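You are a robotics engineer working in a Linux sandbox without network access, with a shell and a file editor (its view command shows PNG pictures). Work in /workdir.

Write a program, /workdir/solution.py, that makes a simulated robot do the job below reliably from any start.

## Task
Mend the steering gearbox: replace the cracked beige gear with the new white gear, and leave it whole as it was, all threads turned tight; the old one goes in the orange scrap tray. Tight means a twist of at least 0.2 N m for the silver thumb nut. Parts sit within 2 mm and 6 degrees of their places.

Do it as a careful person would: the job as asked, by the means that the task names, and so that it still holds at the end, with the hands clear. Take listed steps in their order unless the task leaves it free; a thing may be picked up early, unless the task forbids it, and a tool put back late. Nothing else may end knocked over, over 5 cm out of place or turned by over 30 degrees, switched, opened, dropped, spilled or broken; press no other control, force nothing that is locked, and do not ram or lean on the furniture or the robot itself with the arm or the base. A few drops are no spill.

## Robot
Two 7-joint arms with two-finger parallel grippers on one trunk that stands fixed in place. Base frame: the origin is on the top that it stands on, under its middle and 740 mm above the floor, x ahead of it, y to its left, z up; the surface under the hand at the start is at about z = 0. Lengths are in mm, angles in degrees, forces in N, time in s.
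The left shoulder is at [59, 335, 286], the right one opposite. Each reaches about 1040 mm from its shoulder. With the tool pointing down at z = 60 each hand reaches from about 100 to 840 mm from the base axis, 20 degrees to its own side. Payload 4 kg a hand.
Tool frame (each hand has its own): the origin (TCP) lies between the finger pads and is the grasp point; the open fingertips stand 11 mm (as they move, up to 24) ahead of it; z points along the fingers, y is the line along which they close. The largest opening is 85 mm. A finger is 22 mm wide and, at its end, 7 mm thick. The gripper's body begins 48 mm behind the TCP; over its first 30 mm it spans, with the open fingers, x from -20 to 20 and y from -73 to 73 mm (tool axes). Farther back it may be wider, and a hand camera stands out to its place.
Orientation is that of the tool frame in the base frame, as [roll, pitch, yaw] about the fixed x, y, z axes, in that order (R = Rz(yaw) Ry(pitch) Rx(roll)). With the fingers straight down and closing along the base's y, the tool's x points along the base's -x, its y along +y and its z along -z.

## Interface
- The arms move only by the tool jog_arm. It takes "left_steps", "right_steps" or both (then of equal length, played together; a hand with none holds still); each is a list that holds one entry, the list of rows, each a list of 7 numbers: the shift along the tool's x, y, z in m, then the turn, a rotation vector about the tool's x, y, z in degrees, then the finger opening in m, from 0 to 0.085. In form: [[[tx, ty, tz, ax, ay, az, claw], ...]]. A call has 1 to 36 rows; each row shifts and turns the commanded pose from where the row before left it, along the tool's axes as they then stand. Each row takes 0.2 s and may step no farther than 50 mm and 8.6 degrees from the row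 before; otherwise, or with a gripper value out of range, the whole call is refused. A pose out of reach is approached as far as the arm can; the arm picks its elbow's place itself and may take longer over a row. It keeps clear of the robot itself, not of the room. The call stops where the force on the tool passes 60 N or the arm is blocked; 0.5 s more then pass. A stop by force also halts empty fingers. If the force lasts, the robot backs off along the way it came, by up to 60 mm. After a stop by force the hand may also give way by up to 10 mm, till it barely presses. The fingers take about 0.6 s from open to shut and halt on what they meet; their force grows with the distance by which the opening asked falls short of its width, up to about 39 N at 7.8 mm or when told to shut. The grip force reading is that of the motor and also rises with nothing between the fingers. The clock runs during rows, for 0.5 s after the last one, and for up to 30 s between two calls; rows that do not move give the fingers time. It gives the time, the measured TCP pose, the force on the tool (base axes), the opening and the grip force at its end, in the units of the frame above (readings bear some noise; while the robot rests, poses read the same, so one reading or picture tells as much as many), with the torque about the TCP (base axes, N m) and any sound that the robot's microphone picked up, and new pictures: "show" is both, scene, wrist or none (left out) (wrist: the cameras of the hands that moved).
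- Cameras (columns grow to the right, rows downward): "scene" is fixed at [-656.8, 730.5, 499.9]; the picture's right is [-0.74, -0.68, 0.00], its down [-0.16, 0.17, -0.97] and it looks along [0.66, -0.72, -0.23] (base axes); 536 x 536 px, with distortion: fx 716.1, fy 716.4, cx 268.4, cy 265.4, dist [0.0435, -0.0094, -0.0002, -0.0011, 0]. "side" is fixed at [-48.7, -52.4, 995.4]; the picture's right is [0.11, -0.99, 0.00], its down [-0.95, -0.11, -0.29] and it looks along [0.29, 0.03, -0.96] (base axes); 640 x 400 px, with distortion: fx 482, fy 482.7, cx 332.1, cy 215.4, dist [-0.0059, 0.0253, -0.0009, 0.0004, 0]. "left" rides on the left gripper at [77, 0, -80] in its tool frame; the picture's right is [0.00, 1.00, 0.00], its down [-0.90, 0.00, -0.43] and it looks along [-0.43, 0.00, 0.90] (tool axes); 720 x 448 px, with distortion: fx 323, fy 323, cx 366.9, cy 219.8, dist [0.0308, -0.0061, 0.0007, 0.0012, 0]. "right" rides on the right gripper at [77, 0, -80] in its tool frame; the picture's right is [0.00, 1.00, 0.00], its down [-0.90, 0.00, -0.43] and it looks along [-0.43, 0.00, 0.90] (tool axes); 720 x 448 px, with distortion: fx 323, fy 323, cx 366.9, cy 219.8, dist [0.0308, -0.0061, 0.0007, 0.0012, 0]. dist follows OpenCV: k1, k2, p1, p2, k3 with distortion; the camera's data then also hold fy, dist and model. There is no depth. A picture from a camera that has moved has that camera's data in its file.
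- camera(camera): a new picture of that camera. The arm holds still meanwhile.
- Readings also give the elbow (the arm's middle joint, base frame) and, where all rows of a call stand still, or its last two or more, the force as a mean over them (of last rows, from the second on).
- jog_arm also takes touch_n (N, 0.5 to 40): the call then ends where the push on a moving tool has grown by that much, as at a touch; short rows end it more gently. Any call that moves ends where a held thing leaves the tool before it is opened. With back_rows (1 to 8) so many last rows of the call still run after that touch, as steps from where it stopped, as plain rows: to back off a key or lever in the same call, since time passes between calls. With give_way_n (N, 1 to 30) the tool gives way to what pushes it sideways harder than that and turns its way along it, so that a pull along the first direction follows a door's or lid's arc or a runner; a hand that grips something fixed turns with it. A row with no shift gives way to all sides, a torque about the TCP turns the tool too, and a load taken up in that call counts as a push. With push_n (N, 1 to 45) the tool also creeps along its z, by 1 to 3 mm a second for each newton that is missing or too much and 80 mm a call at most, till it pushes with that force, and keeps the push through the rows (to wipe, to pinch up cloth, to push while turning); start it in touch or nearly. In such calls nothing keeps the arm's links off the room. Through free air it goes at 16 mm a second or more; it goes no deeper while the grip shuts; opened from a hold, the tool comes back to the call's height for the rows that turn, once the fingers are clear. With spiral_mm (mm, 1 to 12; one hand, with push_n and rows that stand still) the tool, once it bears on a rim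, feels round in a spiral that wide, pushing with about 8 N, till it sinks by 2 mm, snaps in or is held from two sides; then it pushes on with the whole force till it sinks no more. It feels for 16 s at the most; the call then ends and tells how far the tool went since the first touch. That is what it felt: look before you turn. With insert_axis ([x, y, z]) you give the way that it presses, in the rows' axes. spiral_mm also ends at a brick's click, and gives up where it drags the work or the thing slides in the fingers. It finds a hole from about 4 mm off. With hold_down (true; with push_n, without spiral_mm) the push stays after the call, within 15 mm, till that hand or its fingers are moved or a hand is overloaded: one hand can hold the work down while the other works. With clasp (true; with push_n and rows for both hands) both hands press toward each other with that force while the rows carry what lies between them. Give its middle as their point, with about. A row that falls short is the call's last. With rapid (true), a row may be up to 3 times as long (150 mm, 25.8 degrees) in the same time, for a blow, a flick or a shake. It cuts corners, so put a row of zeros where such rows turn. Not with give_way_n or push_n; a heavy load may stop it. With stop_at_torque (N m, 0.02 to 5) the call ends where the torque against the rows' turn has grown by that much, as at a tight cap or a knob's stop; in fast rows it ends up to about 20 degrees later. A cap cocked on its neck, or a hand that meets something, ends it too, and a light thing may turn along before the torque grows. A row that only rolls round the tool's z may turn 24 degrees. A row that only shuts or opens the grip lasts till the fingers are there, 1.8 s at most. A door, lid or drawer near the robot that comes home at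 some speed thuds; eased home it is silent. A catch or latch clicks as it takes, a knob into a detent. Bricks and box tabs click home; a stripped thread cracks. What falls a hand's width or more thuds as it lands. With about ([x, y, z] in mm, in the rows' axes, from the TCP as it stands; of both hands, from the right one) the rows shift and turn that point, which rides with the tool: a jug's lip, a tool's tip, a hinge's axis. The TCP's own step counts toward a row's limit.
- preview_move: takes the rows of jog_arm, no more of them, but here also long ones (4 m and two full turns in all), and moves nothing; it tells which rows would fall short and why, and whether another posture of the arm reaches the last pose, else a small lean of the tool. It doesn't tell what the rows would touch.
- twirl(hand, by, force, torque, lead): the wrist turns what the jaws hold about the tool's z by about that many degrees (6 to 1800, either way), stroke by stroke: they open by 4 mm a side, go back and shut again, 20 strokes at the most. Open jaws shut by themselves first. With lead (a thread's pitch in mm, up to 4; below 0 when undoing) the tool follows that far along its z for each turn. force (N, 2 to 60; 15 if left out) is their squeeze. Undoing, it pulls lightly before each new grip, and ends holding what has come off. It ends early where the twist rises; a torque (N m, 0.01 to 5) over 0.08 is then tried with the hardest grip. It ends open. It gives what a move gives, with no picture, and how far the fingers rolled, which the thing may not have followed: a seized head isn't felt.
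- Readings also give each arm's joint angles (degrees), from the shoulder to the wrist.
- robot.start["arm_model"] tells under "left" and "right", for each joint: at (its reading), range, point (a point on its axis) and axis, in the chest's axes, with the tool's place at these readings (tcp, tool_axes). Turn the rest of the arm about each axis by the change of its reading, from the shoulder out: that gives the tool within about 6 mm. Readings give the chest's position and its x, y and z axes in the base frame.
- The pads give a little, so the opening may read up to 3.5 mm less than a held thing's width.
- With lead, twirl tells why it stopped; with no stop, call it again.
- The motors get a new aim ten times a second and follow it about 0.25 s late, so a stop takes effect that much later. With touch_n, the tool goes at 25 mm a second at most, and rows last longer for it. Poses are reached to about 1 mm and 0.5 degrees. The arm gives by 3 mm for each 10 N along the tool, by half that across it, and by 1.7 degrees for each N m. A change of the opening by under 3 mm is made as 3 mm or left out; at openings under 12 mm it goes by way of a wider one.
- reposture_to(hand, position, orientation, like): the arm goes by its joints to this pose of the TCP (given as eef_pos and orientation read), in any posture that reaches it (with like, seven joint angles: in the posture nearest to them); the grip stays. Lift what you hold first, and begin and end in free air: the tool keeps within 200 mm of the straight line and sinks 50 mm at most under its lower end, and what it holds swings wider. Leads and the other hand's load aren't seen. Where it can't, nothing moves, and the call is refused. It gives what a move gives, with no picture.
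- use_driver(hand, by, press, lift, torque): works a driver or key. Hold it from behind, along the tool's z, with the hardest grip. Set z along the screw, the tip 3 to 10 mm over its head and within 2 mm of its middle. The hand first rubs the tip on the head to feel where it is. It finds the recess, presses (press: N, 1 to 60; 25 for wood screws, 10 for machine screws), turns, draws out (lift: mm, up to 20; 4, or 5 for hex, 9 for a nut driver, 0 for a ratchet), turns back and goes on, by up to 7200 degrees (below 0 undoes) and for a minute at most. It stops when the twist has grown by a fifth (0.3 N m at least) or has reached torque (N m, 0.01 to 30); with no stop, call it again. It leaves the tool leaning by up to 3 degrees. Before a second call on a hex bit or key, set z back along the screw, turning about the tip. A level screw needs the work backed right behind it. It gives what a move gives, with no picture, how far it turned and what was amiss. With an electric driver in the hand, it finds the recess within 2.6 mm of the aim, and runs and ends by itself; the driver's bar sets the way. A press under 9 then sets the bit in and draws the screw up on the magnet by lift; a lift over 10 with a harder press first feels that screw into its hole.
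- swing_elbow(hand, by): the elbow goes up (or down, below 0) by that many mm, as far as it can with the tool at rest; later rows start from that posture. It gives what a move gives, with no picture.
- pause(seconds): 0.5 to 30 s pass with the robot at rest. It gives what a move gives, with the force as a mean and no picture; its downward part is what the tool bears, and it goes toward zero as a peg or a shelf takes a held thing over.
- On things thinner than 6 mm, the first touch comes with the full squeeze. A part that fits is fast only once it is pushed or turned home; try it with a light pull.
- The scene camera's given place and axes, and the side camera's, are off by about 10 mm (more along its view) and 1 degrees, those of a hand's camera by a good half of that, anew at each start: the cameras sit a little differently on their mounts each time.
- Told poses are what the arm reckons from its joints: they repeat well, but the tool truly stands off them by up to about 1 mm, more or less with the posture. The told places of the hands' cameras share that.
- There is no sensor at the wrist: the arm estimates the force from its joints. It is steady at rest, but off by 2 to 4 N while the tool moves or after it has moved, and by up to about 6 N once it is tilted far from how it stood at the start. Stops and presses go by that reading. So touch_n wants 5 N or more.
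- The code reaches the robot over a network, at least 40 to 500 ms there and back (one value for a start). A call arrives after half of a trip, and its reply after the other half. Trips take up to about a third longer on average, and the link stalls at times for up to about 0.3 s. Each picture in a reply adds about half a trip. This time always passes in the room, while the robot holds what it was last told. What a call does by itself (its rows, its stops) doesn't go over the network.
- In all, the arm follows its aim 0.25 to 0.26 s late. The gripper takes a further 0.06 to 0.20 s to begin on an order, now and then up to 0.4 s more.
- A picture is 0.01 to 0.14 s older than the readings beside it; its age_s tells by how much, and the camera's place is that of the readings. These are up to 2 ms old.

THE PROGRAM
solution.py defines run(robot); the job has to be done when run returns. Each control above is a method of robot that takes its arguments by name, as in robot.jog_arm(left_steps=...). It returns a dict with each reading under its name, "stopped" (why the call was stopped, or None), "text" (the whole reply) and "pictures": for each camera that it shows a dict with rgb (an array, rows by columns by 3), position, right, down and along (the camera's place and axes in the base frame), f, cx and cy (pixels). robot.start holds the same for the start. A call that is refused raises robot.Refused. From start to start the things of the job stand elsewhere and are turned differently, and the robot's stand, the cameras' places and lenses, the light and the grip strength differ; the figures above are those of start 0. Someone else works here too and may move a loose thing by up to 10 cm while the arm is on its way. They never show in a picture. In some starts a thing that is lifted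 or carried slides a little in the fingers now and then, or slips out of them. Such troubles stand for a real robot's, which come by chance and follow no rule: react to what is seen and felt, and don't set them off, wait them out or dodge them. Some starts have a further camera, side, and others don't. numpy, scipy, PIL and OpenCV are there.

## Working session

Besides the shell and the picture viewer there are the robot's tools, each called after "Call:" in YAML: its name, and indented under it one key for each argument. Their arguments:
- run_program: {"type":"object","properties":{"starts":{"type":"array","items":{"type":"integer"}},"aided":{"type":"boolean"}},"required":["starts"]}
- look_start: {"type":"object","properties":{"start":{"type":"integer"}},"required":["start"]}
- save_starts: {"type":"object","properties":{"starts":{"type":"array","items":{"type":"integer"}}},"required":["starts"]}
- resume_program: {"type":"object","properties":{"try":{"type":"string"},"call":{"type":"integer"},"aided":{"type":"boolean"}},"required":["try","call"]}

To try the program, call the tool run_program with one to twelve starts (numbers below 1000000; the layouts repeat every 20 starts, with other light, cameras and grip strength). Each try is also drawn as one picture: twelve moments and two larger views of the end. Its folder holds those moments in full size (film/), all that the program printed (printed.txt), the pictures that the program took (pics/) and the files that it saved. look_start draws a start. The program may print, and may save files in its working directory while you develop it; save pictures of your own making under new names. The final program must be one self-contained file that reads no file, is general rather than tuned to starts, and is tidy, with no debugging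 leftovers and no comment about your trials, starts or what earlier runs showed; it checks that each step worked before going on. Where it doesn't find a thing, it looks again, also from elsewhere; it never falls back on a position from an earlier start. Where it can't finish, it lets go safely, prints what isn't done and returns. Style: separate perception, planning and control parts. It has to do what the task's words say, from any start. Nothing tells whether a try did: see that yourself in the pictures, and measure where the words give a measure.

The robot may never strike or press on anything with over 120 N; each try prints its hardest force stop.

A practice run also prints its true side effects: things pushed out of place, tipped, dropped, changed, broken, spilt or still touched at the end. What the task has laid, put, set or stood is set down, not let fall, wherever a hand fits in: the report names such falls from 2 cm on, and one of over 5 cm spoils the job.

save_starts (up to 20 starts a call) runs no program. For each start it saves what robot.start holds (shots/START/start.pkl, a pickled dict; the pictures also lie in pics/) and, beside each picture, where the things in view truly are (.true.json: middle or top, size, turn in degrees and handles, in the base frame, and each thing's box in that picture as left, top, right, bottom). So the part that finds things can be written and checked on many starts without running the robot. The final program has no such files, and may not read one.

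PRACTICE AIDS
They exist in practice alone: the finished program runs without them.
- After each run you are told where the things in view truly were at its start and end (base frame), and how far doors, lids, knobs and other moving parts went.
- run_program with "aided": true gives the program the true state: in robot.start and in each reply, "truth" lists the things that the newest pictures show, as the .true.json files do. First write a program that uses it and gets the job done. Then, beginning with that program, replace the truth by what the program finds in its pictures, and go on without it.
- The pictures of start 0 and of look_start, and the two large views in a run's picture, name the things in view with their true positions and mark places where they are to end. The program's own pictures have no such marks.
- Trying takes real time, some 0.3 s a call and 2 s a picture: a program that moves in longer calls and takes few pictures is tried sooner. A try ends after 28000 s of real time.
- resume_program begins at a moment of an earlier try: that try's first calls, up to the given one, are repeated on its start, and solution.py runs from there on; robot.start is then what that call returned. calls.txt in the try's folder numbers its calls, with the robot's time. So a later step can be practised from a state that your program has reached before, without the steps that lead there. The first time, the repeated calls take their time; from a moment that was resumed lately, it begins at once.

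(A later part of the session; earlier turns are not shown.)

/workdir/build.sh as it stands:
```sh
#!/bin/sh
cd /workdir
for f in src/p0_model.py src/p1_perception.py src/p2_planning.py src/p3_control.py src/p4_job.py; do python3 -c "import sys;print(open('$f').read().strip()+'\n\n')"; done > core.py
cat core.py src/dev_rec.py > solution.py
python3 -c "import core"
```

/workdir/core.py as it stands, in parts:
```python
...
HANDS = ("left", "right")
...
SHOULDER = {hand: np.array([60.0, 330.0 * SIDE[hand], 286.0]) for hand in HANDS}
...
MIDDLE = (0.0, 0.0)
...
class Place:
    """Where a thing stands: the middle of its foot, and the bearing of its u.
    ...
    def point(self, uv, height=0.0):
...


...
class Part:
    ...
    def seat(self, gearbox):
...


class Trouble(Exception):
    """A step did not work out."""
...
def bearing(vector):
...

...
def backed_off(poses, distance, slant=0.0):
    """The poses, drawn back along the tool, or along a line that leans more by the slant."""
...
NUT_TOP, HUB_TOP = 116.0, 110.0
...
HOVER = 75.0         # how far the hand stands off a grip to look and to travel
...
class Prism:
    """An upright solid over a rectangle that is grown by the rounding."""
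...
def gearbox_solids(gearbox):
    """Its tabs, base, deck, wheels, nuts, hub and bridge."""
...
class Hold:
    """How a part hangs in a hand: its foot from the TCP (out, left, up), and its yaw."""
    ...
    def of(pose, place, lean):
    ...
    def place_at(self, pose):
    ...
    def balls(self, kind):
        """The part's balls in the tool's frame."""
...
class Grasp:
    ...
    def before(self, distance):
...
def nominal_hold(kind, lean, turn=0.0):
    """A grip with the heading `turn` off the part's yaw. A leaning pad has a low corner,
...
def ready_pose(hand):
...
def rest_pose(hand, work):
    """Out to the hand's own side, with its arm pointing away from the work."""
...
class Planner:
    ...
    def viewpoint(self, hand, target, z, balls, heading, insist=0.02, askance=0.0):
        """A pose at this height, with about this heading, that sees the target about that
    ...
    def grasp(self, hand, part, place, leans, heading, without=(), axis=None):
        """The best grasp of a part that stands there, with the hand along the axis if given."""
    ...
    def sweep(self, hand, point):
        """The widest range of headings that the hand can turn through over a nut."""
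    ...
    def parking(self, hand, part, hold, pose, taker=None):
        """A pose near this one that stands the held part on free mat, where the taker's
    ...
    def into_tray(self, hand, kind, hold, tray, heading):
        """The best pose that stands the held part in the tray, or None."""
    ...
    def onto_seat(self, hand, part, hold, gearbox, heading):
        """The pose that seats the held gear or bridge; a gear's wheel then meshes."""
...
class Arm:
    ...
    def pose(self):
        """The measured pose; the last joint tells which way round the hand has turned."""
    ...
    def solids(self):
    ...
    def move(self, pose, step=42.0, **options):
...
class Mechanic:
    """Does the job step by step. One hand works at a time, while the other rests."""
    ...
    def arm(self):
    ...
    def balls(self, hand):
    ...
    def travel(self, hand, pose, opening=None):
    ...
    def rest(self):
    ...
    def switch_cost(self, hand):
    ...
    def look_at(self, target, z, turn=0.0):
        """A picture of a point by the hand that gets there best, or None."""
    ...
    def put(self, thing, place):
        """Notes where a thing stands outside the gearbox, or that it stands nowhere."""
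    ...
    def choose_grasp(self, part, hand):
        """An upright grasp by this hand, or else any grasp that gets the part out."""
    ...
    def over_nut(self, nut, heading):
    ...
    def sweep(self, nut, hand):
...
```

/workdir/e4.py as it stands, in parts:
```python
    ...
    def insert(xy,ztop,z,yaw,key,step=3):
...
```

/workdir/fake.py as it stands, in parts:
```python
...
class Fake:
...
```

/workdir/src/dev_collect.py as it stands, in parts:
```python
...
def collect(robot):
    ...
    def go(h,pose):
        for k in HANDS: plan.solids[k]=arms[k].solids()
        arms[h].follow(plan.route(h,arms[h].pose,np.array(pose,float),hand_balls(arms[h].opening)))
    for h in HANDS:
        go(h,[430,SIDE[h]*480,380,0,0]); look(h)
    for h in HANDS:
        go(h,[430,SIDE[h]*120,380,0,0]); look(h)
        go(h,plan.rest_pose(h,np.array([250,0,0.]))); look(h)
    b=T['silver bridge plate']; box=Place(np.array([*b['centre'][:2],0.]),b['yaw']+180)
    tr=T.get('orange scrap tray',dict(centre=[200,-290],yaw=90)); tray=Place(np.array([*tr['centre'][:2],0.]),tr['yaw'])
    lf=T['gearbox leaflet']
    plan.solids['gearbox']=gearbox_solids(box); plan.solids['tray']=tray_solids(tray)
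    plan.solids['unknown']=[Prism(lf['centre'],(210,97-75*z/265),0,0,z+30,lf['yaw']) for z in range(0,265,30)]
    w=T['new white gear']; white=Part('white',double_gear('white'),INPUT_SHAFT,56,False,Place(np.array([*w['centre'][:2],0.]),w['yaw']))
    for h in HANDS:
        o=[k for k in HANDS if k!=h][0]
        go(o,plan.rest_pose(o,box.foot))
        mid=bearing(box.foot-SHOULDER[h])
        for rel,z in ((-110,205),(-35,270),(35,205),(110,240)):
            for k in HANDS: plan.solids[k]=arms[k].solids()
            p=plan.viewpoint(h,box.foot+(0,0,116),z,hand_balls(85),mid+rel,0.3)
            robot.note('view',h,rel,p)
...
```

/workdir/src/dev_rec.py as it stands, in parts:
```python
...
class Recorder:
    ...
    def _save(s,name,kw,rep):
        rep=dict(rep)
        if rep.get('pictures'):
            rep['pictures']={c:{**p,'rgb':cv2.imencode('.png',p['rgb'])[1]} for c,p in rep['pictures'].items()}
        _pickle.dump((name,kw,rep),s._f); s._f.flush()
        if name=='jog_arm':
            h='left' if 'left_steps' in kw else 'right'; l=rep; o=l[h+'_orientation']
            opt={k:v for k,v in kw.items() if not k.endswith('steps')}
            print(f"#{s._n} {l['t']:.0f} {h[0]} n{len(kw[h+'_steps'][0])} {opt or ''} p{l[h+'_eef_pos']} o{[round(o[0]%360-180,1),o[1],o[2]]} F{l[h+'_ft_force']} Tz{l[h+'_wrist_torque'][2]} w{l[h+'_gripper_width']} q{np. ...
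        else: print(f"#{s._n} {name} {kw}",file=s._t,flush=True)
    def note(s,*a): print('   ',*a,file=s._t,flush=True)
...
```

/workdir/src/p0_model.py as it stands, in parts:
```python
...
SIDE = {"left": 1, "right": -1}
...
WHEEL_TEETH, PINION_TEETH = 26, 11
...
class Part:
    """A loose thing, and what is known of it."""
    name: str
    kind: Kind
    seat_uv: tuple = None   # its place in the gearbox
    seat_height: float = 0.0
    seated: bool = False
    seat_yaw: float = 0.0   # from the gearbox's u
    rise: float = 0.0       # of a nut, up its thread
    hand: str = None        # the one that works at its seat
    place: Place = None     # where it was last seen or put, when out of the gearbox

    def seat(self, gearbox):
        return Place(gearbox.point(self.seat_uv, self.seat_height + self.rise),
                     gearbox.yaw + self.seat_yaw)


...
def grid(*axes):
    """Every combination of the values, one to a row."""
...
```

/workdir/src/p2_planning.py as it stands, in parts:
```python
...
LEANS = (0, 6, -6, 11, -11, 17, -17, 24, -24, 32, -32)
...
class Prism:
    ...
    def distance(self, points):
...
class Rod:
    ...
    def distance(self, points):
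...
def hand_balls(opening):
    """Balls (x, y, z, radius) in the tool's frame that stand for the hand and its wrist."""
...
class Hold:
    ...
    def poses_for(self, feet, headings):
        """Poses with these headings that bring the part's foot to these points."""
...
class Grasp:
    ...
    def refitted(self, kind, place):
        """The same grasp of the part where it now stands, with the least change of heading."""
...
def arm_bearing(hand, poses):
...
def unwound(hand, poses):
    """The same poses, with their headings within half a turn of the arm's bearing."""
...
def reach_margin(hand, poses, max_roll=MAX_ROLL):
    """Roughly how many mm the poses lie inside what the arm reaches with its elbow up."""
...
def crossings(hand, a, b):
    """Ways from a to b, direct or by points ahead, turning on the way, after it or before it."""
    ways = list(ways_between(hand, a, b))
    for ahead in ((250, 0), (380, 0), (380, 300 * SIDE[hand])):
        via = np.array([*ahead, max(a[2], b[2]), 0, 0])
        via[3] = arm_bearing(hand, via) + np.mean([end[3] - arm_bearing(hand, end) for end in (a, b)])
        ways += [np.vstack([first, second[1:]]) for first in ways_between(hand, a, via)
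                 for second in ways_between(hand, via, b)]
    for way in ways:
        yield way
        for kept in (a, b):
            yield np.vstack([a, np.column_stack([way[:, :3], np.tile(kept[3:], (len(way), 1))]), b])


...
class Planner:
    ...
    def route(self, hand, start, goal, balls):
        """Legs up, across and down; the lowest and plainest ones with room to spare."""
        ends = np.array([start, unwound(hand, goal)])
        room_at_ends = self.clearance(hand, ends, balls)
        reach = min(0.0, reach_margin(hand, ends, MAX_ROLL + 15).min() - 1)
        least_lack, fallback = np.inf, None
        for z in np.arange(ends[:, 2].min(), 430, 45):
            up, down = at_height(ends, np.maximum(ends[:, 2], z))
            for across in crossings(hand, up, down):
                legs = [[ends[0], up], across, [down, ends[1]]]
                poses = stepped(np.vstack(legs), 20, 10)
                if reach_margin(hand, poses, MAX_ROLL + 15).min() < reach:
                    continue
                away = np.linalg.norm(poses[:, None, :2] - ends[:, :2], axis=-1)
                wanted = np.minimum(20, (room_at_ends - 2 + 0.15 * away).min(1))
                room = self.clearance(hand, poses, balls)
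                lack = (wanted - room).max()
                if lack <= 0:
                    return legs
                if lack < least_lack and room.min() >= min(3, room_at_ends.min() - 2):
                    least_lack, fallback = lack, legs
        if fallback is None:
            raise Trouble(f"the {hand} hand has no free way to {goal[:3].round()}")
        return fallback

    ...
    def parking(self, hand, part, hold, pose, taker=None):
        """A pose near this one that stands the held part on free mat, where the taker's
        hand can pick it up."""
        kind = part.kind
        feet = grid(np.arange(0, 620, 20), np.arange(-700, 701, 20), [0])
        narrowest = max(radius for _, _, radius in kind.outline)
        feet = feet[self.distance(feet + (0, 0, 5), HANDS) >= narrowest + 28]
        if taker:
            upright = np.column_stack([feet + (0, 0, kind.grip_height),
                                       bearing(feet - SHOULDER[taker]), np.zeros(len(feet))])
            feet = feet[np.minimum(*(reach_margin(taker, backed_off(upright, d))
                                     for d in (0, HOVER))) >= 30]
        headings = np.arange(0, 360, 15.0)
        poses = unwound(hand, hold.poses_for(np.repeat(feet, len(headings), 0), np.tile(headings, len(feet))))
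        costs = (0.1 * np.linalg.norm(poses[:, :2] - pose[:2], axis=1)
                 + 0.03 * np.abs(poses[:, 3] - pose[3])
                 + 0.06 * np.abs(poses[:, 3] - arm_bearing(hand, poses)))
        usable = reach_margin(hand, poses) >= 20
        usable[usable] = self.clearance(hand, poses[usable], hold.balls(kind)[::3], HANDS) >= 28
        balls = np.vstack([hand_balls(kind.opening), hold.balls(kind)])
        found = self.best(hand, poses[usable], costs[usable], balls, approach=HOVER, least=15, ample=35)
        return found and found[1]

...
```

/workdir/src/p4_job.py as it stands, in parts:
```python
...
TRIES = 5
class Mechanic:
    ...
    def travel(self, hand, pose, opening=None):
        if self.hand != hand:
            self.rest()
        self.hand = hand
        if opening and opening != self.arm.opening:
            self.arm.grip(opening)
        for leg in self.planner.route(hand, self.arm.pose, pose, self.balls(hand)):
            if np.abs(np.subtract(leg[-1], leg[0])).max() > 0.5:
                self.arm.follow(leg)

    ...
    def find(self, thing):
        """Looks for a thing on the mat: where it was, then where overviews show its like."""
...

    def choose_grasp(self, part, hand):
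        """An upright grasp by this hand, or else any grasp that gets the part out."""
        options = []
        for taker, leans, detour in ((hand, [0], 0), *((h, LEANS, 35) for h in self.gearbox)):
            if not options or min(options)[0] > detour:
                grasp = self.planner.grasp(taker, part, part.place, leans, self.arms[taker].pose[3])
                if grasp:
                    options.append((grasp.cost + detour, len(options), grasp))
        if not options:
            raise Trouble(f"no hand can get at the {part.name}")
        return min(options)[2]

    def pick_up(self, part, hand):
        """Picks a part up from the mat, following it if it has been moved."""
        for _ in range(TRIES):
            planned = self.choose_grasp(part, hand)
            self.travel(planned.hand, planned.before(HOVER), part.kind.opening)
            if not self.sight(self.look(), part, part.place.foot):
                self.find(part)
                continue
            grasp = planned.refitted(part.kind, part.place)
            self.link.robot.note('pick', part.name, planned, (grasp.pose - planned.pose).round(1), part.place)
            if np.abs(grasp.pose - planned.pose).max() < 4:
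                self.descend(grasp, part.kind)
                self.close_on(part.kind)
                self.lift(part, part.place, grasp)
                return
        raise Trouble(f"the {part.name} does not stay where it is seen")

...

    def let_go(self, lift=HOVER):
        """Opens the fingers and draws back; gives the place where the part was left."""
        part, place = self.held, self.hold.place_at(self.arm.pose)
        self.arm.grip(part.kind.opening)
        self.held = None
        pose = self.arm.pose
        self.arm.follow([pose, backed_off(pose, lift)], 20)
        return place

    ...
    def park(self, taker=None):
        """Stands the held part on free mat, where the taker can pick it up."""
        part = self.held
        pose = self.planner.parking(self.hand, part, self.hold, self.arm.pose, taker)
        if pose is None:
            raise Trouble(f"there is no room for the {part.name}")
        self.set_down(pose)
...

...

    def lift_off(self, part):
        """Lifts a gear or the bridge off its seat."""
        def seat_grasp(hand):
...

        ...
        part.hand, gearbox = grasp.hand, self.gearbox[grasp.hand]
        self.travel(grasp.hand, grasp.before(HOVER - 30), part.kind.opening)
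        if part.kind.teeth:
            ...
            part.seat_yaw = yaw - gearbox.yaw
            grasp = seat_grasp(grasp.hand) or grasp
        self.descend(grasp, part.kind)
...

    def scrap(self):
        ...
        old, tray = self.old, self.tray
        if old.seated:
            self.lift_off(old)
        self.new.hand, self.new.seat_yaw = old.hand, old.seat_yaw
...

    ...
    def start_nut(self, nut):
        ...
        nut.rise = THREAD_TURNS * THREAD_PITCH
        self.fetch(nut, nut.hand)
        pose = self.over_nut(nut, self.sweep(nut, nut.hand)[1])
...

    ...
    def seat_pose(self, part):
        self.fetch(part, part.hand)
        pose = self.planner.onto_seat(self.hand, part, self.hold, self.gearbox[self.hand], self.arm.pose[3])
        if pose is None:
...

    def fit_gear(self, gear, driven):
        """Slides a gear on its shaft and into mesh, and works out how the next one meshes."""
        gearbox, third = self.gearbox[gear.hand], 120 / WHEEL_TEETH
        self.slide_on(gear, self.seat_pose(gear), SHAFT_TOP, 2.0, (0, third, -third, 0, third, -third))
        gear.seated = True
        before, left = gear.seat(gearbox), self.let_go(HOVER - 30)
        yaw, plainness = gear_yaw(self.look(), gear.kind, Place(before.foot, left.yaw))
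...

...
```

```bash
cd /workdir; python3 - <<'E'
s=open('/workdir/src/dev_rec.py').read()
s=s+'''_run=run
def run(robot):
    robot=Recorder(robot)
    global print
    import builtins
    def print(*a,**k):
        builtins.print(*a,**k)
        if 'file' not in k: builtins.print('!!!',*a,file=robot._t,flush=True)
    try: _run(robot)
    except Exception: print(_traceback.format_exc()[-900:])
'''
s=s.replace('''        else: print(f"#{s._n} {name} {kw}",file=s._t,flush=True)''','''        elif name!='pause': print(f"#{s._n} {name} {kw} {rep.get('stopped') or ''}",file=s._t,flush=True)''')
s=s.replace("{l['stopped'] or ''}","{(l['stopped'] or '')[:110]}")
open('/workdir/src/dev_rec.py','w').write(s)
E
./build.sh; tail -15 solution.py
cat > /tmp/t/plan.py <<'E'
"""planning dry run on true layouts"""
import sys,time,glob,json; sys.path.insert(0,'/workdir')
from core import *
import core
from fake import Fake
def dry(n):
    f=Fake(n); T={t['name']:t for t in f.truth}; f.note=lambda *a:None
    m=Mechanic(f); P=m.planner
    b=T['silver bridge plate']; box=Place(np.array([*b['centre'][:2],0.]),90); m.gearbox={h:box for h in HANDS}
    tr=T.get('orange scrap tray',dict(centre=[box.foot[0],box.foot[1]-275],yaw=90)); m.put(m.tray,Place(np.array([*tr['centre'][:2],0.]),tr['yaw']))
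    lf=T['gearbox leaflet']; P.solids['gearbox']=gearbox_solids(box)
    P.solids['unknown']=[Prism(lf['centre'],(215,105-75*z/265),0,0,z+30,lf['yaw']) for z in range(0,265,30)]+[Prism((-250,0),(140,900),0,0,280),Prism((800,0),(180,900),0,0,280),Prism((0,900),(900,250),0,0,280),Prism((0,-900),(900,250),0,0,280)]
    w=T['new white gear']; m.put(m.new,Place(np.array([*w['centre'][:2],0.]),w['yaw']))
    m.rests={h:rest_pose(h,box.foot) for h in HANDS}
    for h in HANDS:
        m.arms[h].move(ready_pose(h)); P.solids[h]=m.arms[h].solids()
    for h in HANDS: m.travel(h,m.rests[h])
    m.rest(); out=[]
    def grab(part,place,g):
        m.travel(g.hand,g.before(HOVER),part.kind.opening); m.held=part; m.hold=Hold.of(g.pose,place,g.pose[4]); m.put(part,None)
    def park(taker=None):
        p=P.parking(m.hand,m.held,m.hold,m.arm.pose,taker)
        if p is None: raise Trouble('no parking '+m.held.name)
        m.travel(m.hand,backed_off(p,HOVER)); m.put(m.held,m.hold.place_at(p)); m.held=None; out.append(f'>{p[:2].round().astype(int).tolist()}')
    def fetch(part,hand):
        for _ in range(4):
            if not m.held:
                g=m.choose_grasp(part,hand); grab(part,part.place,g)
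                if g.hand!=hand or g.pose[4] or g.cost>30: out.append(f'({part.name} {g.hand[0]} lean{g.pose[4]:.0f} sl{g.slant:.0f} c{g.cost:.0f})')
            if m.hand==hand and m.hold.lean==0: return
            park(hand)
        raise Trouble('fetch '+part.name)
    try:
        for h in HANDS:
            c=0
            for turn, z, askance in ((-110, 215, 14), (-55, 260, -14), (0, 215, 14),(55, 260, 14), (110, 215, -14)):
                fo=P.viewpoint(h,box.point(MIDDLE,NUT_TOP),z,m.balls(h),bearing(box.foot-SHOULDER[h])+turn,0.3,askance)
                if fo: m.travel(h,fo[1]); c+=1
            out.append(f'{h[0]}{c}')
        m.look=lambda:True
        for t in (m.new,m.tray): out.append(str(m.look_at(t.place.foot,190+2*t.kind.radius-56))[0])
        for nut in m.nuts:
            sw={h:s for h in HANDS if (s:=m.sweep(nut,h))}
            nut.hand=max(sw,key=lambda h:np.ptp(sw[h])-4*m.switch_cost(h)); out.append(f'N{nut.hand[0]}{np.ptp(sw[nut.hand]):.0f}')
            grab(nut,nut.seat(box),Grasp(nut.hand,m.over_nut(nut,sw[nut.hand][1]),0,0)); park()
        for part in (m.bridge,m.red,m.blue,m.old):
            part.seat_yaw=0 if part is m.bridge else 180
            g=min(filter(None,[P.grasp(h,part,part.seat(box),[0],m.arms[h].pose[3],['gearbox'],90) for h in HANDS]),key=lambda g:g.cost+m.switch_cost(g.hand))
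            part.hand=g.hand; out.append(f'{part.name[:3]}:{g.hand[0]}c{g.cost:.0f}'); grab(part,part.seat(box),g)
            if part is not m.old: park()
        old=m.old; m.new.hand=old.hand; m.new.seat_yaw=180
        hand=min(HANDS,key=lambda h:m.switch_cost(h)+100*(P.into_tray(h,old.kind,nominal_hold(old.kind,0),m.tray.place,0) is None))
        fetch(old,hand); out.append(str(m.look_at(m.tray.place.foot,280))[0]); p=P.into_tray(hand,old.kind,m.hold,m.tray.place,m.arm.pose[3]); m.travel(hand,backed_off(p,HOVER)); m.held=None; out.append('tray:'+hand[0])
        for part in (m.new,m.blue,m.red,m.bridge):
            fetch(part,part.hand); p=P.onto_seat(m.hand,part,m.hold,box,m.arm.pose[3])
            if p is None: raise Trouble('seat '+part.name)
            m.travel(m.hand,backed_off(p,HOVER)); m.held=None
        for nut in m.nuts[::-1]:
            fetch(nut,nut.hand); m.travel(m.hand,backed_off(m.over_nut(nut,m.sweep(nut,nut.hand)[1]),HOVER)); m.held=None
        m.rest()
    except (Trouble,ValueError,TypeError) as e: out.append('FAIL '+str(e))
    return ' '.join(out)
for n in map(int,sys.argv[1:]):
    t=time.time(); print(n,dry(n),f'{time.time()-t:.0f}s',flush=True)
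E
cd /tmp/t; (python3 plan.py 0 1 2 3 4 5 6 7 8 9 > p1.txt 2>&1 &) ; python3 plan.py 10 11 12 13 14 15 16 17 18 19 > p2.txt 2>&1; sleep 5; cat p1.txt p2.txt
```

```text
    def note(s,*a): print('   ',*a,file=s._t,flush=True)
    def __getattr__(s,name):
        def f(**kw):
            rep=getattr(s._r,name)(**kw); s._n+=1; s._save(name,kw,rep); return rep
        return f
_run=run
def run(robot):
    robot=Recorder(robot)
    global print
    import builtins
    def print(*a,**k):
        builtins.print(*a,**k)
        if 'file' not in k: builtins.print('!!!',*a,file=robot._t,flush=True)
    try: _run(robot)
    except Exception: print(_traceback.format_exc()[-900:])
0 l5 r5 T T Nr268 >[100, 140] Nr268 >[260, 160] Nr268 >[180, 180] bri:rc2 >[344, 254] red:rc1 >[20, 120] blu:rc1 >[420, 220] cra:rc1 FAIL no parking cracked gear 10s
1 l5 r5 T T Nl268 >[320, 480] Nl268 >[400, 480] Nl268 >[200, 80] bri:lc11 >[265, 540] red:lc7 >[180, 0] blu:lc11 >[480, 520] cra:lc15 T tray:l (new gear r lean-6 sl0 c41) >[200, -99] 10s
2 l5 r5 T T Nl268 >[360, 360] Nl268 >[420, 360] Nl268 >[160, 60] bri:lc5 >[327, 452] red:lc6 >[420, 80] blu:lc4 >[420, -20] cra:lc6 T tray:l (new gear r lean-11 sl0 c30) >[141, -60] 5s
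3 l5 r5 T T Nr100 >[0, 140] Nr168 >[240, 300] Nr268 >[240, -20] bri:rc0 >[333, -212] red:rc2 >[280, 100] blu:rc1 >[280, -100] cra:rc1 >[480, -180] T tray:l 7s
4 l5 r5 T T Nr268 >[280, -120] Nr268 >[300, -60] Nr268 >[420, -540] bri:rc11 >[187, -48] red:rc10 >[500, -520] blu:rc12 >[320, 60] cra:rc11 T tray:r (new gear l lean0 sl0 c7) >[180, 40] 9s
5 l5 r5 T T Nl268 >[340, 460] Nl268 >[360, 540] Nl268 >[200, 80] bri:lc11 >[440, 35] red:lc4 >[180, 0] blu:lc11 >[180, -100] cra:lc12 T tray:l 7s
6 l5 r5 T T Nr268 >[0, 140] Nr268 >[240, 260] Nr268 >[240, -80] bri:rc1 >[304, -186] red:rc0 >[280, -20] blu:rc0 >[220, 340] cra:rc0 >[380, -260] T tray:l (new gear r lean0 sl0 c43) 5s
7 l5 r5 T T Nr268 >[80, 140] Nr268 >[320, 120] Nr268 >[340, 40] bri:rc2 >[284, 234] red:rc1 >[320, -40] blu:rc2 >[0, 140] cra:rc1 >[360, 200] T tray:l 9s
8 l5 r5 T T Nr100 >[0, 140] Nr168 >[240, 300] Nr268 >[240, -20] bri:rc0 >[296, -146] red:rc1 >[280, 160] blu:rc1 >[400, -280] cra:rc3 FAIL no parking cracked gear 4s
9 l5 r5 T T Nr268 >[100, 140] Nr268 >[220, 180] Nr268 >[300, -160] bri:rc1 >[394, -256] red:rc3 >[20, 120] blu:rc1 >[200, 260] cra:rc1 >[320, -80] T tray:l (new gear l lean17 sl0 c72) >[338, -99] 16s
10 l5 r5 T T Nl268 >[320, 480] Nl268 >[360, 520] Nl268 >[200, 80] bri:lc11 >[440, -25] red:lc4 >[180, 0] blu:lc11 >[180, -100] cra:lc12 T tray:l 6s
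11 l5 r5 T T Nr268 >[20, 140] Nr268 >[200, 220] Nr268 >[320, -200] bri:rc4 >[213, 308] red:rc2 >[400, -200] blu:rc3 >[340, -280] cra:rc3 >[260, -140] T tray:l (new gear r lean32 sl0 c42) >[2, 213] (new gear r lean0 sl0 c41) 17s
12 l5 r5 T T Nr268 >[100, 140] Nr268 >[200, 180] Nr268 >[340, -240] bri:rc4 >[332, 233] red:rc2 >[20, 120] blu:rc1 >[200, 260] cra:rc1 >[300, -180] T tray:l 13s
13 l5 r5 T T Nr100 >[260, 280] Nr168 >[300, 220] Nr268 >[220, -20] bri:rc0 >[333, -192] red:rc2 >[280, 140] blu:rc2 >[220, 340] cra:rc0 >[260, 40] T tray:l 15s
14 l5 r5 T T Nr268 >[100, 140] Nr268 >[200, 180] Nr268 >[300, -160] bri:rc1 >[348, -287] red:rc1 >[20, 120] blu:rc1 >[220, 300] cra:rc1 FAIL no parking cracked gear 5s
15 l5 r5 T T Nr268 >[100, 140] Nr268 >[280, 160] Nr268 >[280, -160] bri:rc1 >[9, 151] red:rc3 >[200, 180] blu:rc1 >[340, -280] cra:rc1 >[340, 280] T tray:l 10s
16 l5 r5 T T Nr268 >[200, 180] Nr268 >[280, 160] Nr268 >[300, -160] bri:rc1 >[393, -212] red:rc3 >[320, -80] blu:rc2 >[260, 240] cra:rc1 >[320, 100] T tray:l 5s
17 l5 r5 T T Nr268 >[100, 140] Nr268 >[160, 180] Nr268 >[280, -160] bri:rc1 >[368, 213] red:rc1 >[20, 120] blu:rc1 >[220, 280] cra:rc1 >[480, 200] FAIL the right hand has no free way to [ -97. -719.  335.] 8s
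18 l5 r5 T T Nr268 >[360, -140] Nr268 >[420, -120] Nr268 >[440, -200] bri:rc10 >[433, -32] red:rc10 >[180, -40] blu:rc11 >[320, 0] cra:rc11 T tray:r 6s
19 l5 r5 T T Nr268 >[100, 140] Nr268 >[220, 180] Nr268 >[20, 140] bri:rc2 >[211, 271] red:rc2 >[360, -320] blu:rc3 >[280, 220] cra:rc3 >[300, -180] T tray:l (new gear r lean0 sl0 c47) 13s
```

```bash
cd /workdir; python3 - <<'E'
s=open('src/p4_job.py').read()
a=s.index('    def choose_grasp'); b=s.index('    def pick_up')
s=s[:a]+'''    def choose_grasp(self, part, hands):
        """An upright grasp by one of these hands, or else any grasp that gets the part out."""
        options = []
        for takers, leans, detour in ((hands, [0], 0), (self.gearbox, LEANS, 40)):
            if all(grasp.cost > detour for grasp in options):
                for hand in takers:
                    grasp = self.planner.grasp(hand, part, part.place, leans, self.arms[hand].pose[3])
                    if grasp:
                        grasp.cost += detour + self.switch_cost(hand)
                        options.append(grasp)
        if not options:
            raise Trouble(f"no hand can get at the {part.name}")
        return min(options, key=lambda grasp: grasp.cost)

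'''+s[b:]
s=s.replace("def pick_up(self, part, hand):","def pick_up(self, part, hands):").replace("planned = self.choose_grasp(part, hand)","planned = self.choose_grasp(part, hands)")
a=s.index('    def fetch'); b=s.index('    def let_go')
s=s[:a]+'''    def fetch(self, part, hands):
        """Gets a part upright into one of the hands, by way of free mat if need be."""
        if not hands:
            raise Trouble(f"no hand reaches where the {part.name} is to go")
        for _ in range(TRIES):
            if not self.held:
                self.pick_up(part, hands)
            if self.hand in hands and self.hold.lean == 0:
                return
            self.park(taker=self.hand if self.hand in hands else hands[0])
        raise Trouble(f"the {part.name} cannot be gripped upright")

'''+s[b:]
a=s.index('    def lift_off'); b=s.index('        self.travel(grasp.hand, grasp.before(HOVER - 30), part.kind.opening)')
s=s[:a]+'''    def seat_grasp(self, part, hand):
        gearbox = self.gearbox[hand]
        return self.planner.grasp(hand, part, part.seat(gearbox), [0], self.arms[hand].pose[3],
                                  ["gearbox"], gearbox.yaw)

    def lift_off(self, part, preferred=HANDS):
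        """Lifts a gear or the bridge off its seat."""
        grasps = [grasp for hand in self.gearbox if (grasp := self.seat_grasp(part, hand))]
        if not grasps:
            raise Trouble(f"no hand can get at the {part.name}")
        grasp = min(grasps, key=lambda g: g.cost + self.switch_cost(g.hand) + 60 * (g.hand not in preferred))
        gearbox = self.gearbox[grasp.hand]
'''+s[b:]
s=s.replace("grasp = seat_grasp(grasp.hand) or grasp","grasp = self.seat_grasp(part, grasp.hand) or grasp")
a=s.index('        if old.seated:\n'); b=s.index("        if pose is None:\n            raise Trouble(\"the tray is out")
s=s[:a]+'''        hands = [hand for hand in self.gearbox if self.planner.into_tray(
            hand, old.kind, nominal_hold(old.kind, 0), tray.place, 0) is not None]
        if old.seated:
            self.lift_off(old, hands)
            self.new.seat_yaw = old.seat_yaw
        self.fetch(old, hands)
        self.find(tray)
        pose = self.planner.into_tray(self.hand, old.kind, self.hold, tray.place, self.arm.pose[3])
'''+s[b:]
s=s.replace("self.fetch(nut, nut.hand)","self.fetch(nut, [nut.hand])")
s=s.replace("        self.fetch(part, part.hand)\n","        self.fetch(part, [hand for hand in self.gearbox if self.seat_grasp(part, hand)])\n")
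s=s.replace("        gearbox, third = self.gearbox[gear.hand], 120 / WHEEL_TEETH\n","        third = 120 / WHEEL_TEETH\n")
s=s.replace("before, left = gear.seat(gearbox), self.let_go","before, left = gear.seat(self.gearbox[self.hand]), self.let_go")
open('src/p4_job.py','w').write(s)
s=open('src/p0_model.py').read()
s=s.replace("hand: str = None        # the one that works at its seat","hand: str = None        # the one that turns a nut")
open('src/p0_model.py','w').write(s)
s=open('src/p2_planning.py').read()
a=s.index('        feet = grid(np.arange(0, 620, 20)'); b=s.index('        usable = reach_margin(hand, poses) >= 20')
s=s[:a]+'''        feet = grid(np.arange(0, 620, 20), np.arange(-700, 701, 20), [0])
        narrowest = max(radius for _, _, radius in kind.outline)
        feet = feet[self.distance(feet + (0, 0, 5), HANDS) >= narrowest + 24]
        taker = taker or hand
        upright = np.column_stack([feet + (0, 0, kind.grip_height),
                                   bearing(feet - SHOULDER[taker]), np.zeros(len(feet))])
        reach = np.minimum(*(reach_margin(taker, backed_off(upright, d)) for d in (0, HOVER)))
        room = self.distance(feet + (0, 0, 105), HANDS)
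        cramped = np.maximum(0, 80 - reach) + np.maximum(0, 110 - room)
        feet, cramped = feet[reach >= 15], cramped[reach >= 15]
        headings = np.arange(0, 360, 15.0)
        poses = unwound(hand, hold.poses_for(np.repeat(feet, len(headings), 0), np.tile(headings, len(feet))))
        costs = (0.3 * np.repeat(cramped, len(headings))
                 + 0.06 * np.linalg.norm(poses[:, :2] - pose[:2], axis=1)
                 + 0.03 * np.abs(poses[:, 3] - pose[3])
                 + 0.06 * np.abs(poses[:, 3] - arm_bearing(hand, poses)))
'''+s[b:]
s=s.replace("hold.balls(kind)[::3], HANDS) >= 28","hold.balls(kind)[::3], HANDS) >= 24")
open('src/p2_planning.py','w').write(s)

s=open('/tmp/t/plan.py').read()
s=s.replace("g=m.choose_grasp(part,hand); grab","g=m.choose_grasp(part,hands); grab").replace("def fetch(part,hand):","def fetch(part,hands):").replace("if g.hand!=hand or","if g.hand not in hands or").replace("if m.hand==hand and m.hold.lean==0: return\n            park(hand)","if m.hand in hands and m.hold.lean==0: return\n            park(m.hand if m.hand in hands else hands[0])")
s=s.replace("        for part in (m.bridge,m.red,m.blue,m.old):\n","        for part in (m.bridge,m.red,m.blue,m.old):\n            hands=[h for h in HANDS if part is not m.old or P.into_tray(h,part.kind,nominal_hold(part.kind,0),m.tray.place,0) is not None]\n")
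s=s.replace("key=lambda g:g.cost+m.switch_cost(g.hand))","key=lambda g:g.cost+m.switch_cost(g.hand)+60*(g.hand not in hands))")
a=s.index("        hand=min(HANDS"); b=s.index("out.append(str(m.look_at(m.tray.place.foot,280))")
s=s[:a]+"        fetch(old,hands); hand=m.hand; "+s[b:]
s=s.replace("fetch(part,part.hand);","fetch(part,[h for h in HANDS if m.seat_grasp(part,h)]); out.append(m.hand[0]);").replace("fetch(nut,nut.hand)","fetch(nut,[nut.hand])")
open('/tmp/t/plan.py','w').write(s)
E
./build.sh; cd /tmp/t; (python3 plan.py 0 1 2 3 4 5 6 7 8 9 > p1.txt 2>&1 &) ; python3 plan.py 10 11 12 13 14 15 16 17 18 19 > p2.txt 2>&1; sleep 5; cat p1.txt p2.txt
```

```text
0 l5 r5 T T Nr268 >[160, 180] Nr268 >[260, 200] Nr268 >[80, 140] bri:rc2 >[344, 254] red:rc1 >[0, 140] blu:rc2 >[380, -420] cra:lc8 T tray:l r r r r 9s
1 l5 r5 T T Nl268 >[360, 480] Nl268 >[440, 520] Nl268 >[180, 20] bri:lc11 >[287, 532] red:lc7 >[180, -100] blu:lc9 >[400, -120] cra:lc13 T tray:l (new gear r lean0 sl0 c61) r FAIL seat new gear 4s
2 l5 r5 T T Nl268 >[400, 380] Nl268 >[480, 400] Nl268 >[420, -60] bri:lc4 >[347, 472] red:lc6 >[180, -100] blu:lc2 >[360, -140] cra:lc6 T tray:l (new gear r lean0 sl-15 c72) r r r l 5s
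3 l5 r5 T T Nr100 >[0, 140] Nr168 >[260, -20] Nr268 >[280, -100] bri:rc2 >[394, -216] red:rc3 >[280, 80] blu:rc1 >[220, 320] cra:rc0 >[320, -160] T tray:l (new gear r lean0 sl0 c33) r r r r 6s
4 l5 r5 T T Nr268 >[300, -100] Nr268 >[240, -40] Nr268 >[440, -540] bri:rc11 >[312, 67] red:rc9 >[180, 20] blu:rc11 >[240, 120] cra:rc10 T tray:r l l FAIL seat blue gear 4s
5 l5 r5 T T Nl268 >[340, 480] Nl268 >[440, 40] Nl268 >[440, -40] bri:lc10 >[160, -85] red:lc4 >[400, -120] blu:lc10 >[240, -140] cra:lc12 T tray:l l l l l 4s
6 l5 r5 T T Nr268 >[220, 280] Nr268 >[0, 140] Nr268 >[280, -60] bri:rc1 >[414, -296] red:rc3 >[300, -140] blu:rc1 >[260, 20] cra:rc5 >[320, -240] T tray:l (new gear r lean0 sl0 c55) r r r r 5s
7 l5 r5 T T Nr268 >[80, 140] Nr268 >[340, 120] Nr268 >[280, 180] bri:rc2 >[352, 233] red:rc2 >[340, 40] blu:rc2 >[220, 260] cra:lc8 T tray:l r r r r 5s
8 l5 r5 T T Nr100 >[0, 140] Nr168 >[280, -40] Nr268 >[300, -120] bri:rc2 >[260, 295] red:rc0 >[400, -280] blu:rc3 >[400, -400] cra:rc4 >[300, -200] T tray:l r r r r 5s
9 l5 r5 T T Nr268 >[180, 200] Nr268 >[80, 140] Nr268 >[380, -240] bri:rc4 >[473, -272] red:rc3 >[340, -160] blu:rc1 >[0, 140] cra:lc8 T tray:l (new gear l lean17 sl0 c110) >[60, -158] l r r r 12s
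10 l5 r5 T T Nl268 >[340, 500] Nl268 >[440, -20] Nl268 >[180, 20] bri:lc11 >[176, -106] red:lc4 >[420, -100] blu:lc10 >[300, -140] cra:lc13 T tray:l l l l l 4s
11 l5 r5 T T Nr268 >[200, 240] Nr268 >[0, 140] Nr268 >[380, -220] bri:rc3 >[471, -229] red:rc2 >[400, -380] blu:rc4 >[500, -320] cra:lc8 T tray:l (new gear r lean32 sl0 c94) >[2, 213] (new gear r lean0 sl0 c41) r r r r 12s
12 l5 r5 T T Nr268 >[180, 200] Nr268 >[260, 220] Nr268 >[80, 140] bri:rc2 >[394, -256] red:rc3 >[340, 220] blu:rc2 >[0, 140] cra:lc8 T tray:l l r r r 9s
13 l5 r5 T T Nr100 >[280, 240] Nr168 >[280, 140] Nr268 >[220, -20] bri:rc0 >[393, -212] red:rc2 >[280, 60] blu:rc2 >[220, 320] cra:rc0 >[280, -160] T tray:l r r r r 11s
14 l5 r5 T T Nr268 >[80, 140] Nr268 >[200, 180] Nr268 >[400, -280] bri:rc4 >[491, -289] red:rc2 >[0, 140] blu:rc2 >[320, -180] cra:lc8 T tray:l r r r r 6s
15 l5 r5 T T Nr268 >[180, 180] Nr268 >[280, 180] Nr268 >[80, 140] bri:rc2 >[415, -340] red:rc4 >[0, 140] blu:rc2 >[380, -420] cra:lc8 T tray:l r r r r 9s
16 l5 r5 T T Nr268 >[200, 200] Nr268 >[280, 180] Nr268 >[340, -160] bri:rc2 >[413, -212] red:rc3 >[260, 260] blu:rc1 >[0, 140] cra:lc8 T tray:l r r r r 6s
17 l5 r5 T T Nr268 >[80, 140] Nr268 >[140, 180] Nr268 >[360, 200] bri:rc2 >[213, 288] red:rc3 >[0, 140] blu:rc2 >[380, -440] cra:lc8 T tray:l r r r r 7s
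18 l5 r5 T T Nr268 >[360, -120] Nr268 >[440, -120] Nr268 >[360, -40] bri:rc10 >[204, 14] red:rc8 >[440, -40] blu:rc12 >[340, 40] cra:rc11 T tray:r r r r r 4s
19 l5 r5 T T Nr268 >[180, 200] Nr268 >[260, 180] Nr268 >[80, 140] bri:rc2 >[234, 284] red:rc3 >[0, 140] blu:rc2 >[400, -340] cra:lc8 T tray:l (new gear l lean0 sl0 c41) l r r r 12s
```

```bash
cd /workdir; python3 - <<'E'
s=open('src/p4_job.py').read()
s=s.replace('''        self.fetch(part, [hand for hand in self.gearbox if self.seat_grasp(part, hand)])
''','''        self.fetch(part, [grasp.hand for grasp in self.seat_grasps(part)])
''')
a=s.index('    def seat_grasp'); b=s.index('        gearbox = self.gearbox[grasp.hand]\n')
s=s[:a]+'''    def seat_grasps(self, part):
        """Grasps of a part on its seat, by the hands that are at ease there."""
        grasps = [self.planner.grasp(hand, part, part.seat(gearbox), [0], self.arms[hand].pose[3],
                                     ["gearbox"], gearbox.yaw) for hand, gearbox in self.gearbox.items()]
        grasps = sorted(filter(None, grasps), key=lambda grasp: grasp.cost)
        if not grasps:
            raise Trouble(f"no hand can get at the seat of the {part.name}")
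        return [grasp for grasp in grasps if grasp.cost < max(18, grasps[0].cost + 5)]

    def lift_off(self, part, preferred=HANDS):
        """Lifts a gear or the bridge off its seat."""
        grasp = min(self.seat_grasps(part),
                    key=lambda g: g.cost + self.switch_cost(g.hand) + 60 * (g.hand not in preferred))
'''+s[b:]
s=s.replace("grasp = self.seat_grasp(part, grasp.hand) or grasp","grasp = grasp.refitted(part.kind, part.seat(gearbox))")
open('src/p4_job.py','w').write(s)
s=open('src/p2_planning.py').read()
s=s.replace("feet = grid(np.arange(0, 620, 20)","feet = grid(np.arange(120, 620, 20)")
open('src/p2_planning.py','w').write(s)
s=open('/tmp/t/plan.py').read()
s=s.replace("[h for h in HANDS if m.seat_grasp(part,h)]","[g.hand for g in m.seat_grasps(part)]").replace("filter(None,[P.grasp(h,part,part.seat(box),[0],m.arms[h].pose[3],['gearbox'],90) for h in HANDS])","m.seat_grasps(part)")
open('/tmp/t/plan.py','w').write(s)
E
./build.sh; cd /tmp/t; (python3 plan.py 0 1 2 3 4 5 6 7 8 9 > p1.txt 2>&1 &) ; python3 plan.py 10 11 12 13 14 15 16 17 18 19 > p2.txt 2>&1; sleep 5; cat p1.txt p2.txt
```

```text
0 l5 r5 T T Nr268 >[160, 180] Nr268 >[260, 200] Nr268 >[320, 240] bri:rc2 >[394, -424] red:rc4 >[340, -500] blu:rc5 >[400, 220] cra:lc8 T tray:l r r r r 16s
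1 l5 r5 T T Nl268 >[360, 480] Nl268 >[440, 520] Nl268 >[180, 20] bri:lc11 >[287, 532] red:lc7 >[180, -100] blu:lc9 >[400, -120] cra:lc13 T tray:l (new gear r lean-6 sl0 c93) >[301, -140] l l l l 7s
2 l5 r5 T T Nl268 >[400, 380] Nl268 >[480, 400] Nl268 >[420, -60] bri:lc4 >[347, 472] red:lc6 >[180, -100] blu:lc2 >[360, -140] cra:lc6 T tray:l (new gear r lean0 sl-15 c72) r r r l 7s
3 l5 r5 T T Nr100 >[260, -40] Nr168 >[260, 300] Nr268 >[280, 40] bri:rc2 >[394, -216] red:rc3 >[280, 120] blu:rc1 >[280, -120] cra:rc1 >[520, -180] FAIL the left hand has no free way to [ 520. -180.  108.] 6s
4 l5 r5 T T Nr268 >[300, -100] Nr268 >[240, -40] Nr268 >[440, -540] bri:rc11 >[312, 67] red:rc9 >[180, 20] blu:rc11 >[240, 120] cra:rc10 T tray:r l r r r 5s
5 l5 r5 T T Nl268 >[340, 480] Nl268 >[440, 40] Nl268 >[440, -40] bri:lc10 >[160, -85] red:lc4 >[400, -120] blu:lc10 >[240, -140] cra:lc12 T tray:l l l l l 5s
6 l5 r5 T T Nr268 >[220, 280] Nr268 >[280, -60] Nr268 >[300, -120] bri:rc0 >[414, -296] red:rc3 >[260, 20] blu:rc5 >[320, -200] cra:rc1 FAIL no parking cracked gear 2s
7 l5 r5 T T Nr268 >[280, 180] Nr268 >[340, 120] Nr268 >[360, 200] bri:rc2 >[234, 284] red:rc3 >[340, 40] blu:rc2 >[380, -400] cra:lc8 T tray:l r r r r 8s
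8 l5 r5 T T Nr100 >[280, -40] Nr168 >[280, 240] Nr268 >[300, -120] bri:rc2 >[414, -276] red:rc3 >[280, 160] blu:rc1 >[220, 320] cra:rc0 >[300, -200] T tray:l r r r r 4s
9 l5 r5 T T Nr268 >[180, 200] Nr268 >[120, 160] Nr268 >[380, -240] bri:rc4 >[473, -272] red:rc3 >[340, -160] blu:rc1 >[400, -400] cra:lc8 T tray:l (new gear l lean17 sl0 c110) >[418, 421] l r r r 13s
10 l5 r5 T T Nl268 >[340, 500] Nl268 >[440, -20] Nl268 >[180, 20] bri:lc11 >[176, -106] red:lc4 >[420, -100] blu:lc10 >[300, -140] cra:lc13 T tray:l l l l l 7s
11 l5 r5 T T Nr268 >[200, 240] Nr268 >[220, 300] Nr268 >[380, -220] bri:rc3 >[471, -229] red:rc2 >[400, -380] blu:rc4 >[500, -320] cra:lc8 T tray:l (new gear r lean32 sl0 c94) >[127, 240] (new gear r lean0 sl0 c46) r r r r 16s
12 l5 r5 T T Nr268 >[180, 200] Nr268 >[260, 220] Nr268 >[400, -260] bri:rc4 >[435, -340] red:rc4 >[340, 220] blu:rc2 >[120, 160] cra:lc8 T tray:l l r r r 8s
13 l5 r5 T T Nr100 >[280, 240] Nr168 >[280, 140] Nr268 >[220, -20] bri:rc0 >[393, -212] red:rc2 >[280, 60] blu:rc2 >[220, 320] cra:rc0 >[280, -160] T tray:l r r r r 14s
14 l5 r5 T T Nr268 >[200, 180] Nr268 >[400, -280] Nr268 >[480, -280] bri:rc4 >[415, -380] red:rc4 >[320, -180] blu:rc1 >[380, -460] cra:lc8 T tray:l r r r r 5s
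15 l5 r5 T T Nr268 >[180, 180] Nr268 >[280, 180] Nr268 >[400, -340] bri:rc5 >[491, -349] red:rc2 >[300, -180] blu:rc2 >[360, -460] cra:lc8 T tray:l r r r r 10s
16 l5 r5 T T Nr268 >[200, 200] Nr268 >[280, 180] Nr268 >[340, -160] bri:rc2 >[413, -212] red:rc3 >[260, 260] blu:rc1 >[420, -300] cra:lc8 T tray:l r r r r 5s
17 l5 r5 T T Nr268 >[140, 180] Nr268 >[360, 200] Nr268 >[220, 260] bri:rc1 >[394, -444] red:rc4 >[300, 260] blu:rc1 >[340, -520] cra:lc8 T tray:l r r r r 9s
18 l5 r5 T T Nr268 >[360, -120] Nr268 >[440, -120] Nr268 >[360, -40] bri:rc10 >[204, 14] red:rc8 >[440, -40] blu:rc12 >[340, 40] cra:rc11 T tray:r r r r r 4s
19 l5 r5 T T Nr268 >[180, 200] Nr268 >[260, 180] Nr268 >[120, 160] bri:rc2 >[234, 284] red:rc3 >[400, -340] blu:rc4 >[380, -460] cra:lc8 T tray:l (new gear l lean0 sl0 c41) l r r r 11s
```

```bash
cd /workdir; python3 - <<'E'
s=open('src/p4_job.py').read()
s=s.replace('''                    if grasp:
                        grasp.cost +=''','''                    if grasp and self.planner.route(hand, self.arms[hand].pose, grasp.before(HOVER),
                                                    hand_balls(part.kind.opening)):
                        grasp.cost +=''')
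s=s.replace('''        for leg in self.planner.route(hand, self.arm.pose, pose, self.balls(hand)):
''','''        legs = self.planner.route(hand, self.arm.pose, pose, self.balls(hand))
        if not legs:
            raise Trouble(f"the {hand} hand has no free way to {pose[:3].round()}")
        for leg in legs:
''')
open('src/p4_job.py','w').write(s)
s=open('src/p2_planning.py').read()
s=s.replace('''        if fallback is None:
            raise Trouble(f"the {hand} hand has no free way to {goal[:3].round()}")
''','')
s=s.replace('''"""Legs up, across and down; the lowest and plainest ones with room to spare."""''','''"""Legs up, across and down, the lowest and plainest with room to spare; or None."""''')
s=s.replace("for ahead in ((250, 0), (380, 0), (380, 300 * SIDE[hand])):","for ahead in grid((260, 390), (0, 250, -250)):")
a=s.index('        taker = taker or hand'); b=s.index('        headings = np.arange(0, 360, 15.0)\n        poses = unwound(hand, hold.poses_for(np.repeat')
s=s[:a]+'''        upright = np.pad(feet + (0, 0, kind.grip_height), ((0, 0), (0, 2)))
        reaches = {h: np.minimum(*(reach_margin(h, backed_off(upright, d), 360) for d in (0, HOVER)))
                   for h in HANDS}
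        reach = reaches[taker or hand]
        cramped = np.maximum(0, 80 - reach) + np.maximum(0, 110 - self.distance(feet + (0, 0, 105), HANDS))
        if not taker:
            cramped += 70 * (np.minimum(*reaches.values()) > 20)
        feet, cramped = feet[reach >= 15], cramped[reach >= 15]
'''+s[b:]
s=s.replace('''        """A pose near this one that stands the held part on free mat, where the taker's
        hand can pick it up."""''','''        """A pose near this one that stands the held part on free mat, where the taker's
        hand can pick it up. What both hands reach is kept for handing over."""''')
open('src/p2_planning.py','w').write(s)
E
./build.sh; cd /tmp/t; (python3 plan.py 0 1 2 3 4 5 6 7 8 9 > p1.txt 2>&1 &) ; python3 plan.py 10 11 12 13 14 15 16 17 18 19 > p2.txt 2>&1; sleep 5; cat p1.txt p2.txt
```

```text
0 l5 r5 T T Nr268 >[160, 180] Nr268 >[260, 200] Nr268 >[380, -420] bri:rc5 >[316, 274] red:rc2 >[460, -420] blu:rc5 >[360, -500] cra:lc8 T tray:l r r r r 19s
1 l5 r5 T T Nl268 >[360, 480] Nl268 >[440, 520] Nl268 >[180, -100] bri:lc8 >[287, 532] red:lc7 >[260, -160] blu:lc10 >[120, -160] cra:lc12 T tray:l (new gear r lean-6 sl0 c93) >[181, 20] l l l l 9s
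2 l5 r5 T T Nl268 >[400, 380] Nl268 >[480, 400] Nl268 >[180, -100] bri:lc3 >[347, 472] red:lc6 >[260, -160] blu:lc2 >[120, -160] cra:lc5 T tray:l (new gear r lean0 sl-15 c72) r l l l 6s
3 l5 r5 T T Nr100 >[260, 300] Nr168 >[440, -240] Nr268 >[400, -300] bri:rc3 >[491, -329] red:rc1 >[280, 80] blu:rc1 >[260, -20] cra:rc0 >[280, -120] T tray:l (new gear r lean0 sl0 c33) r r r r 5s
4 l5 r5 T T Nr268 >[200, 100] Nr268 >[440, -540] Nr268 >[380, -480] bri:rc9 >[116, 146] red:rc8 >[260, 160] blu:rc11 >[300, -100] cra:rc11 T tray:r l r r r 8s
5 l5 r5 T T Nl268 >[340, 480] Nl268 >[180, -100] Nl268 >[240, -140] bri:lc9 >[112, -167] red:lc5 >[260, -220] blu:lc9 >[440, 40] cra:lc13 T tray:l l l l l 7s
6 l5 r5 T T Nr268 >[220, 280] Nr268 >[400, -300] Nr268 >[480, -300] bri:rc3 >[280, -65] red:rc1 >[400, -380] blu:rc3 >[360, -500] cra:rc5 >[340, -220] T tray:l (new gear r lean0 sl0 c55) r r r r 10s
7 l5 r5 T T Nr268 >[280, 180] Nr268 >[240, 260] Nr268 >[380, -420] bri:rc5 >[373, -508] red:rc5 >[460, -420] blu:rc5 >[320, 280] cra:lc8 T tray:l r r r r 25s
8 l5 r5 T T Nr100 >[260, 300] Nr168 >[280, 240] Nr268 >[400, -280] bri:rc3 >[491, -289] red:rc1 >[280, -40] blu:rc1 >[380, -420] cra:rc4 >[280, -140] T tray:l r r r r 6s
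10 l5 r5 T T Nl268 >[340, 500] Nl268 >[380, 540] Nl268 >[180, -100] bri:lc8 >[276, -186] red:lc4 >[120, -160] blu:lc9 >[200, -240] cra:lc12 T tray:l l l l l 8s
11 l5 r5 T T Nr268 >[200, 240] Nr268 >[220, 300] Nr268 >[420, -260] bri:rc4 >[415, -360] red:rc3 >[500, -220] blu:rc1 >[380, -440] cra:lc8 T tray:l (new gear r lean32 sl0 c94) >[360, -207] r r r r 12s
12 l5 r5 T T Nr268 >[180, 200] Nr268 >[260, 220] Nr268 >[420, -260] bri:rc4 >[415, -360] red:rc4 >[120, 160] blu:rc1 >[220, 280] cra:lc8 T tray:l l r r r 6s
13 l5 r5 T T Nr100 >[280, 240] Nr168 >[260, 300] Nr268 >[440, -240] bri:rc3 >[415, -340] red:rc3 >[260, 160] blu:rc3 >[380, -420] cra:rc4 >[240, -20] T tray:l r r r r 13s
14 l5 r5 T T Nr268 >[200, 180] Nr268 >[400, -280] Nr268 >[480, -280] bri:rc4 >[415, -380] red:rc4 >[380, -460] blu:rc5 >[220, 300] cra:lc8 T tray:l r r r r 10s
15 l5 r5 T T Nr268 >[180, 180] Nr268 >[280, 180] Nr268 >[400, -340] bri:rc5 >[491, -349] red:rc2 >[360, -460] blu:rc5 >[120, 140] cra:lc8 T tray:l r r r r 15s
16 l5 r5 T T Nr268 >[200, 200] Nr268 >[280, 180] Nr268 >[420, -260] bri:rc4 >[234, 284] red:rc3 >[400, -340] blu:rc4 >[500, -220] cra:lc8 T tray:l r r r r 5s
17 l5 r5 T T Nr268 >[140, 180] Nr268 >[220, 260] Nr268 >[380, -440] bri:rc5 >[316, 274] red:rc2 >[480, -440] blu:rc5 >[340, -520] cra:lc8 T tray:l r r r r 14s
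18 l5 r5 T T Nr268 >[200, 100] Nr268 >[260, 160] Nr268 >[120, 140] bri:rc8 >[204, 254] red:rc8 >[300, 240] blu:rc11 >[380, -120] cra:rc12 T tray:r r r r r 6s
19 l5 r5 T T Nr268 >[180, 200] Nr268 >[260, 180] Nr268 >[120, 160] bri:rc2 >[234, 284] red:rc3 >[400, -340] blu:rc4 >[380, -460] cra:lc8 T tray:l (new gear l lean0 sl0 c41) l r r r 9s
```

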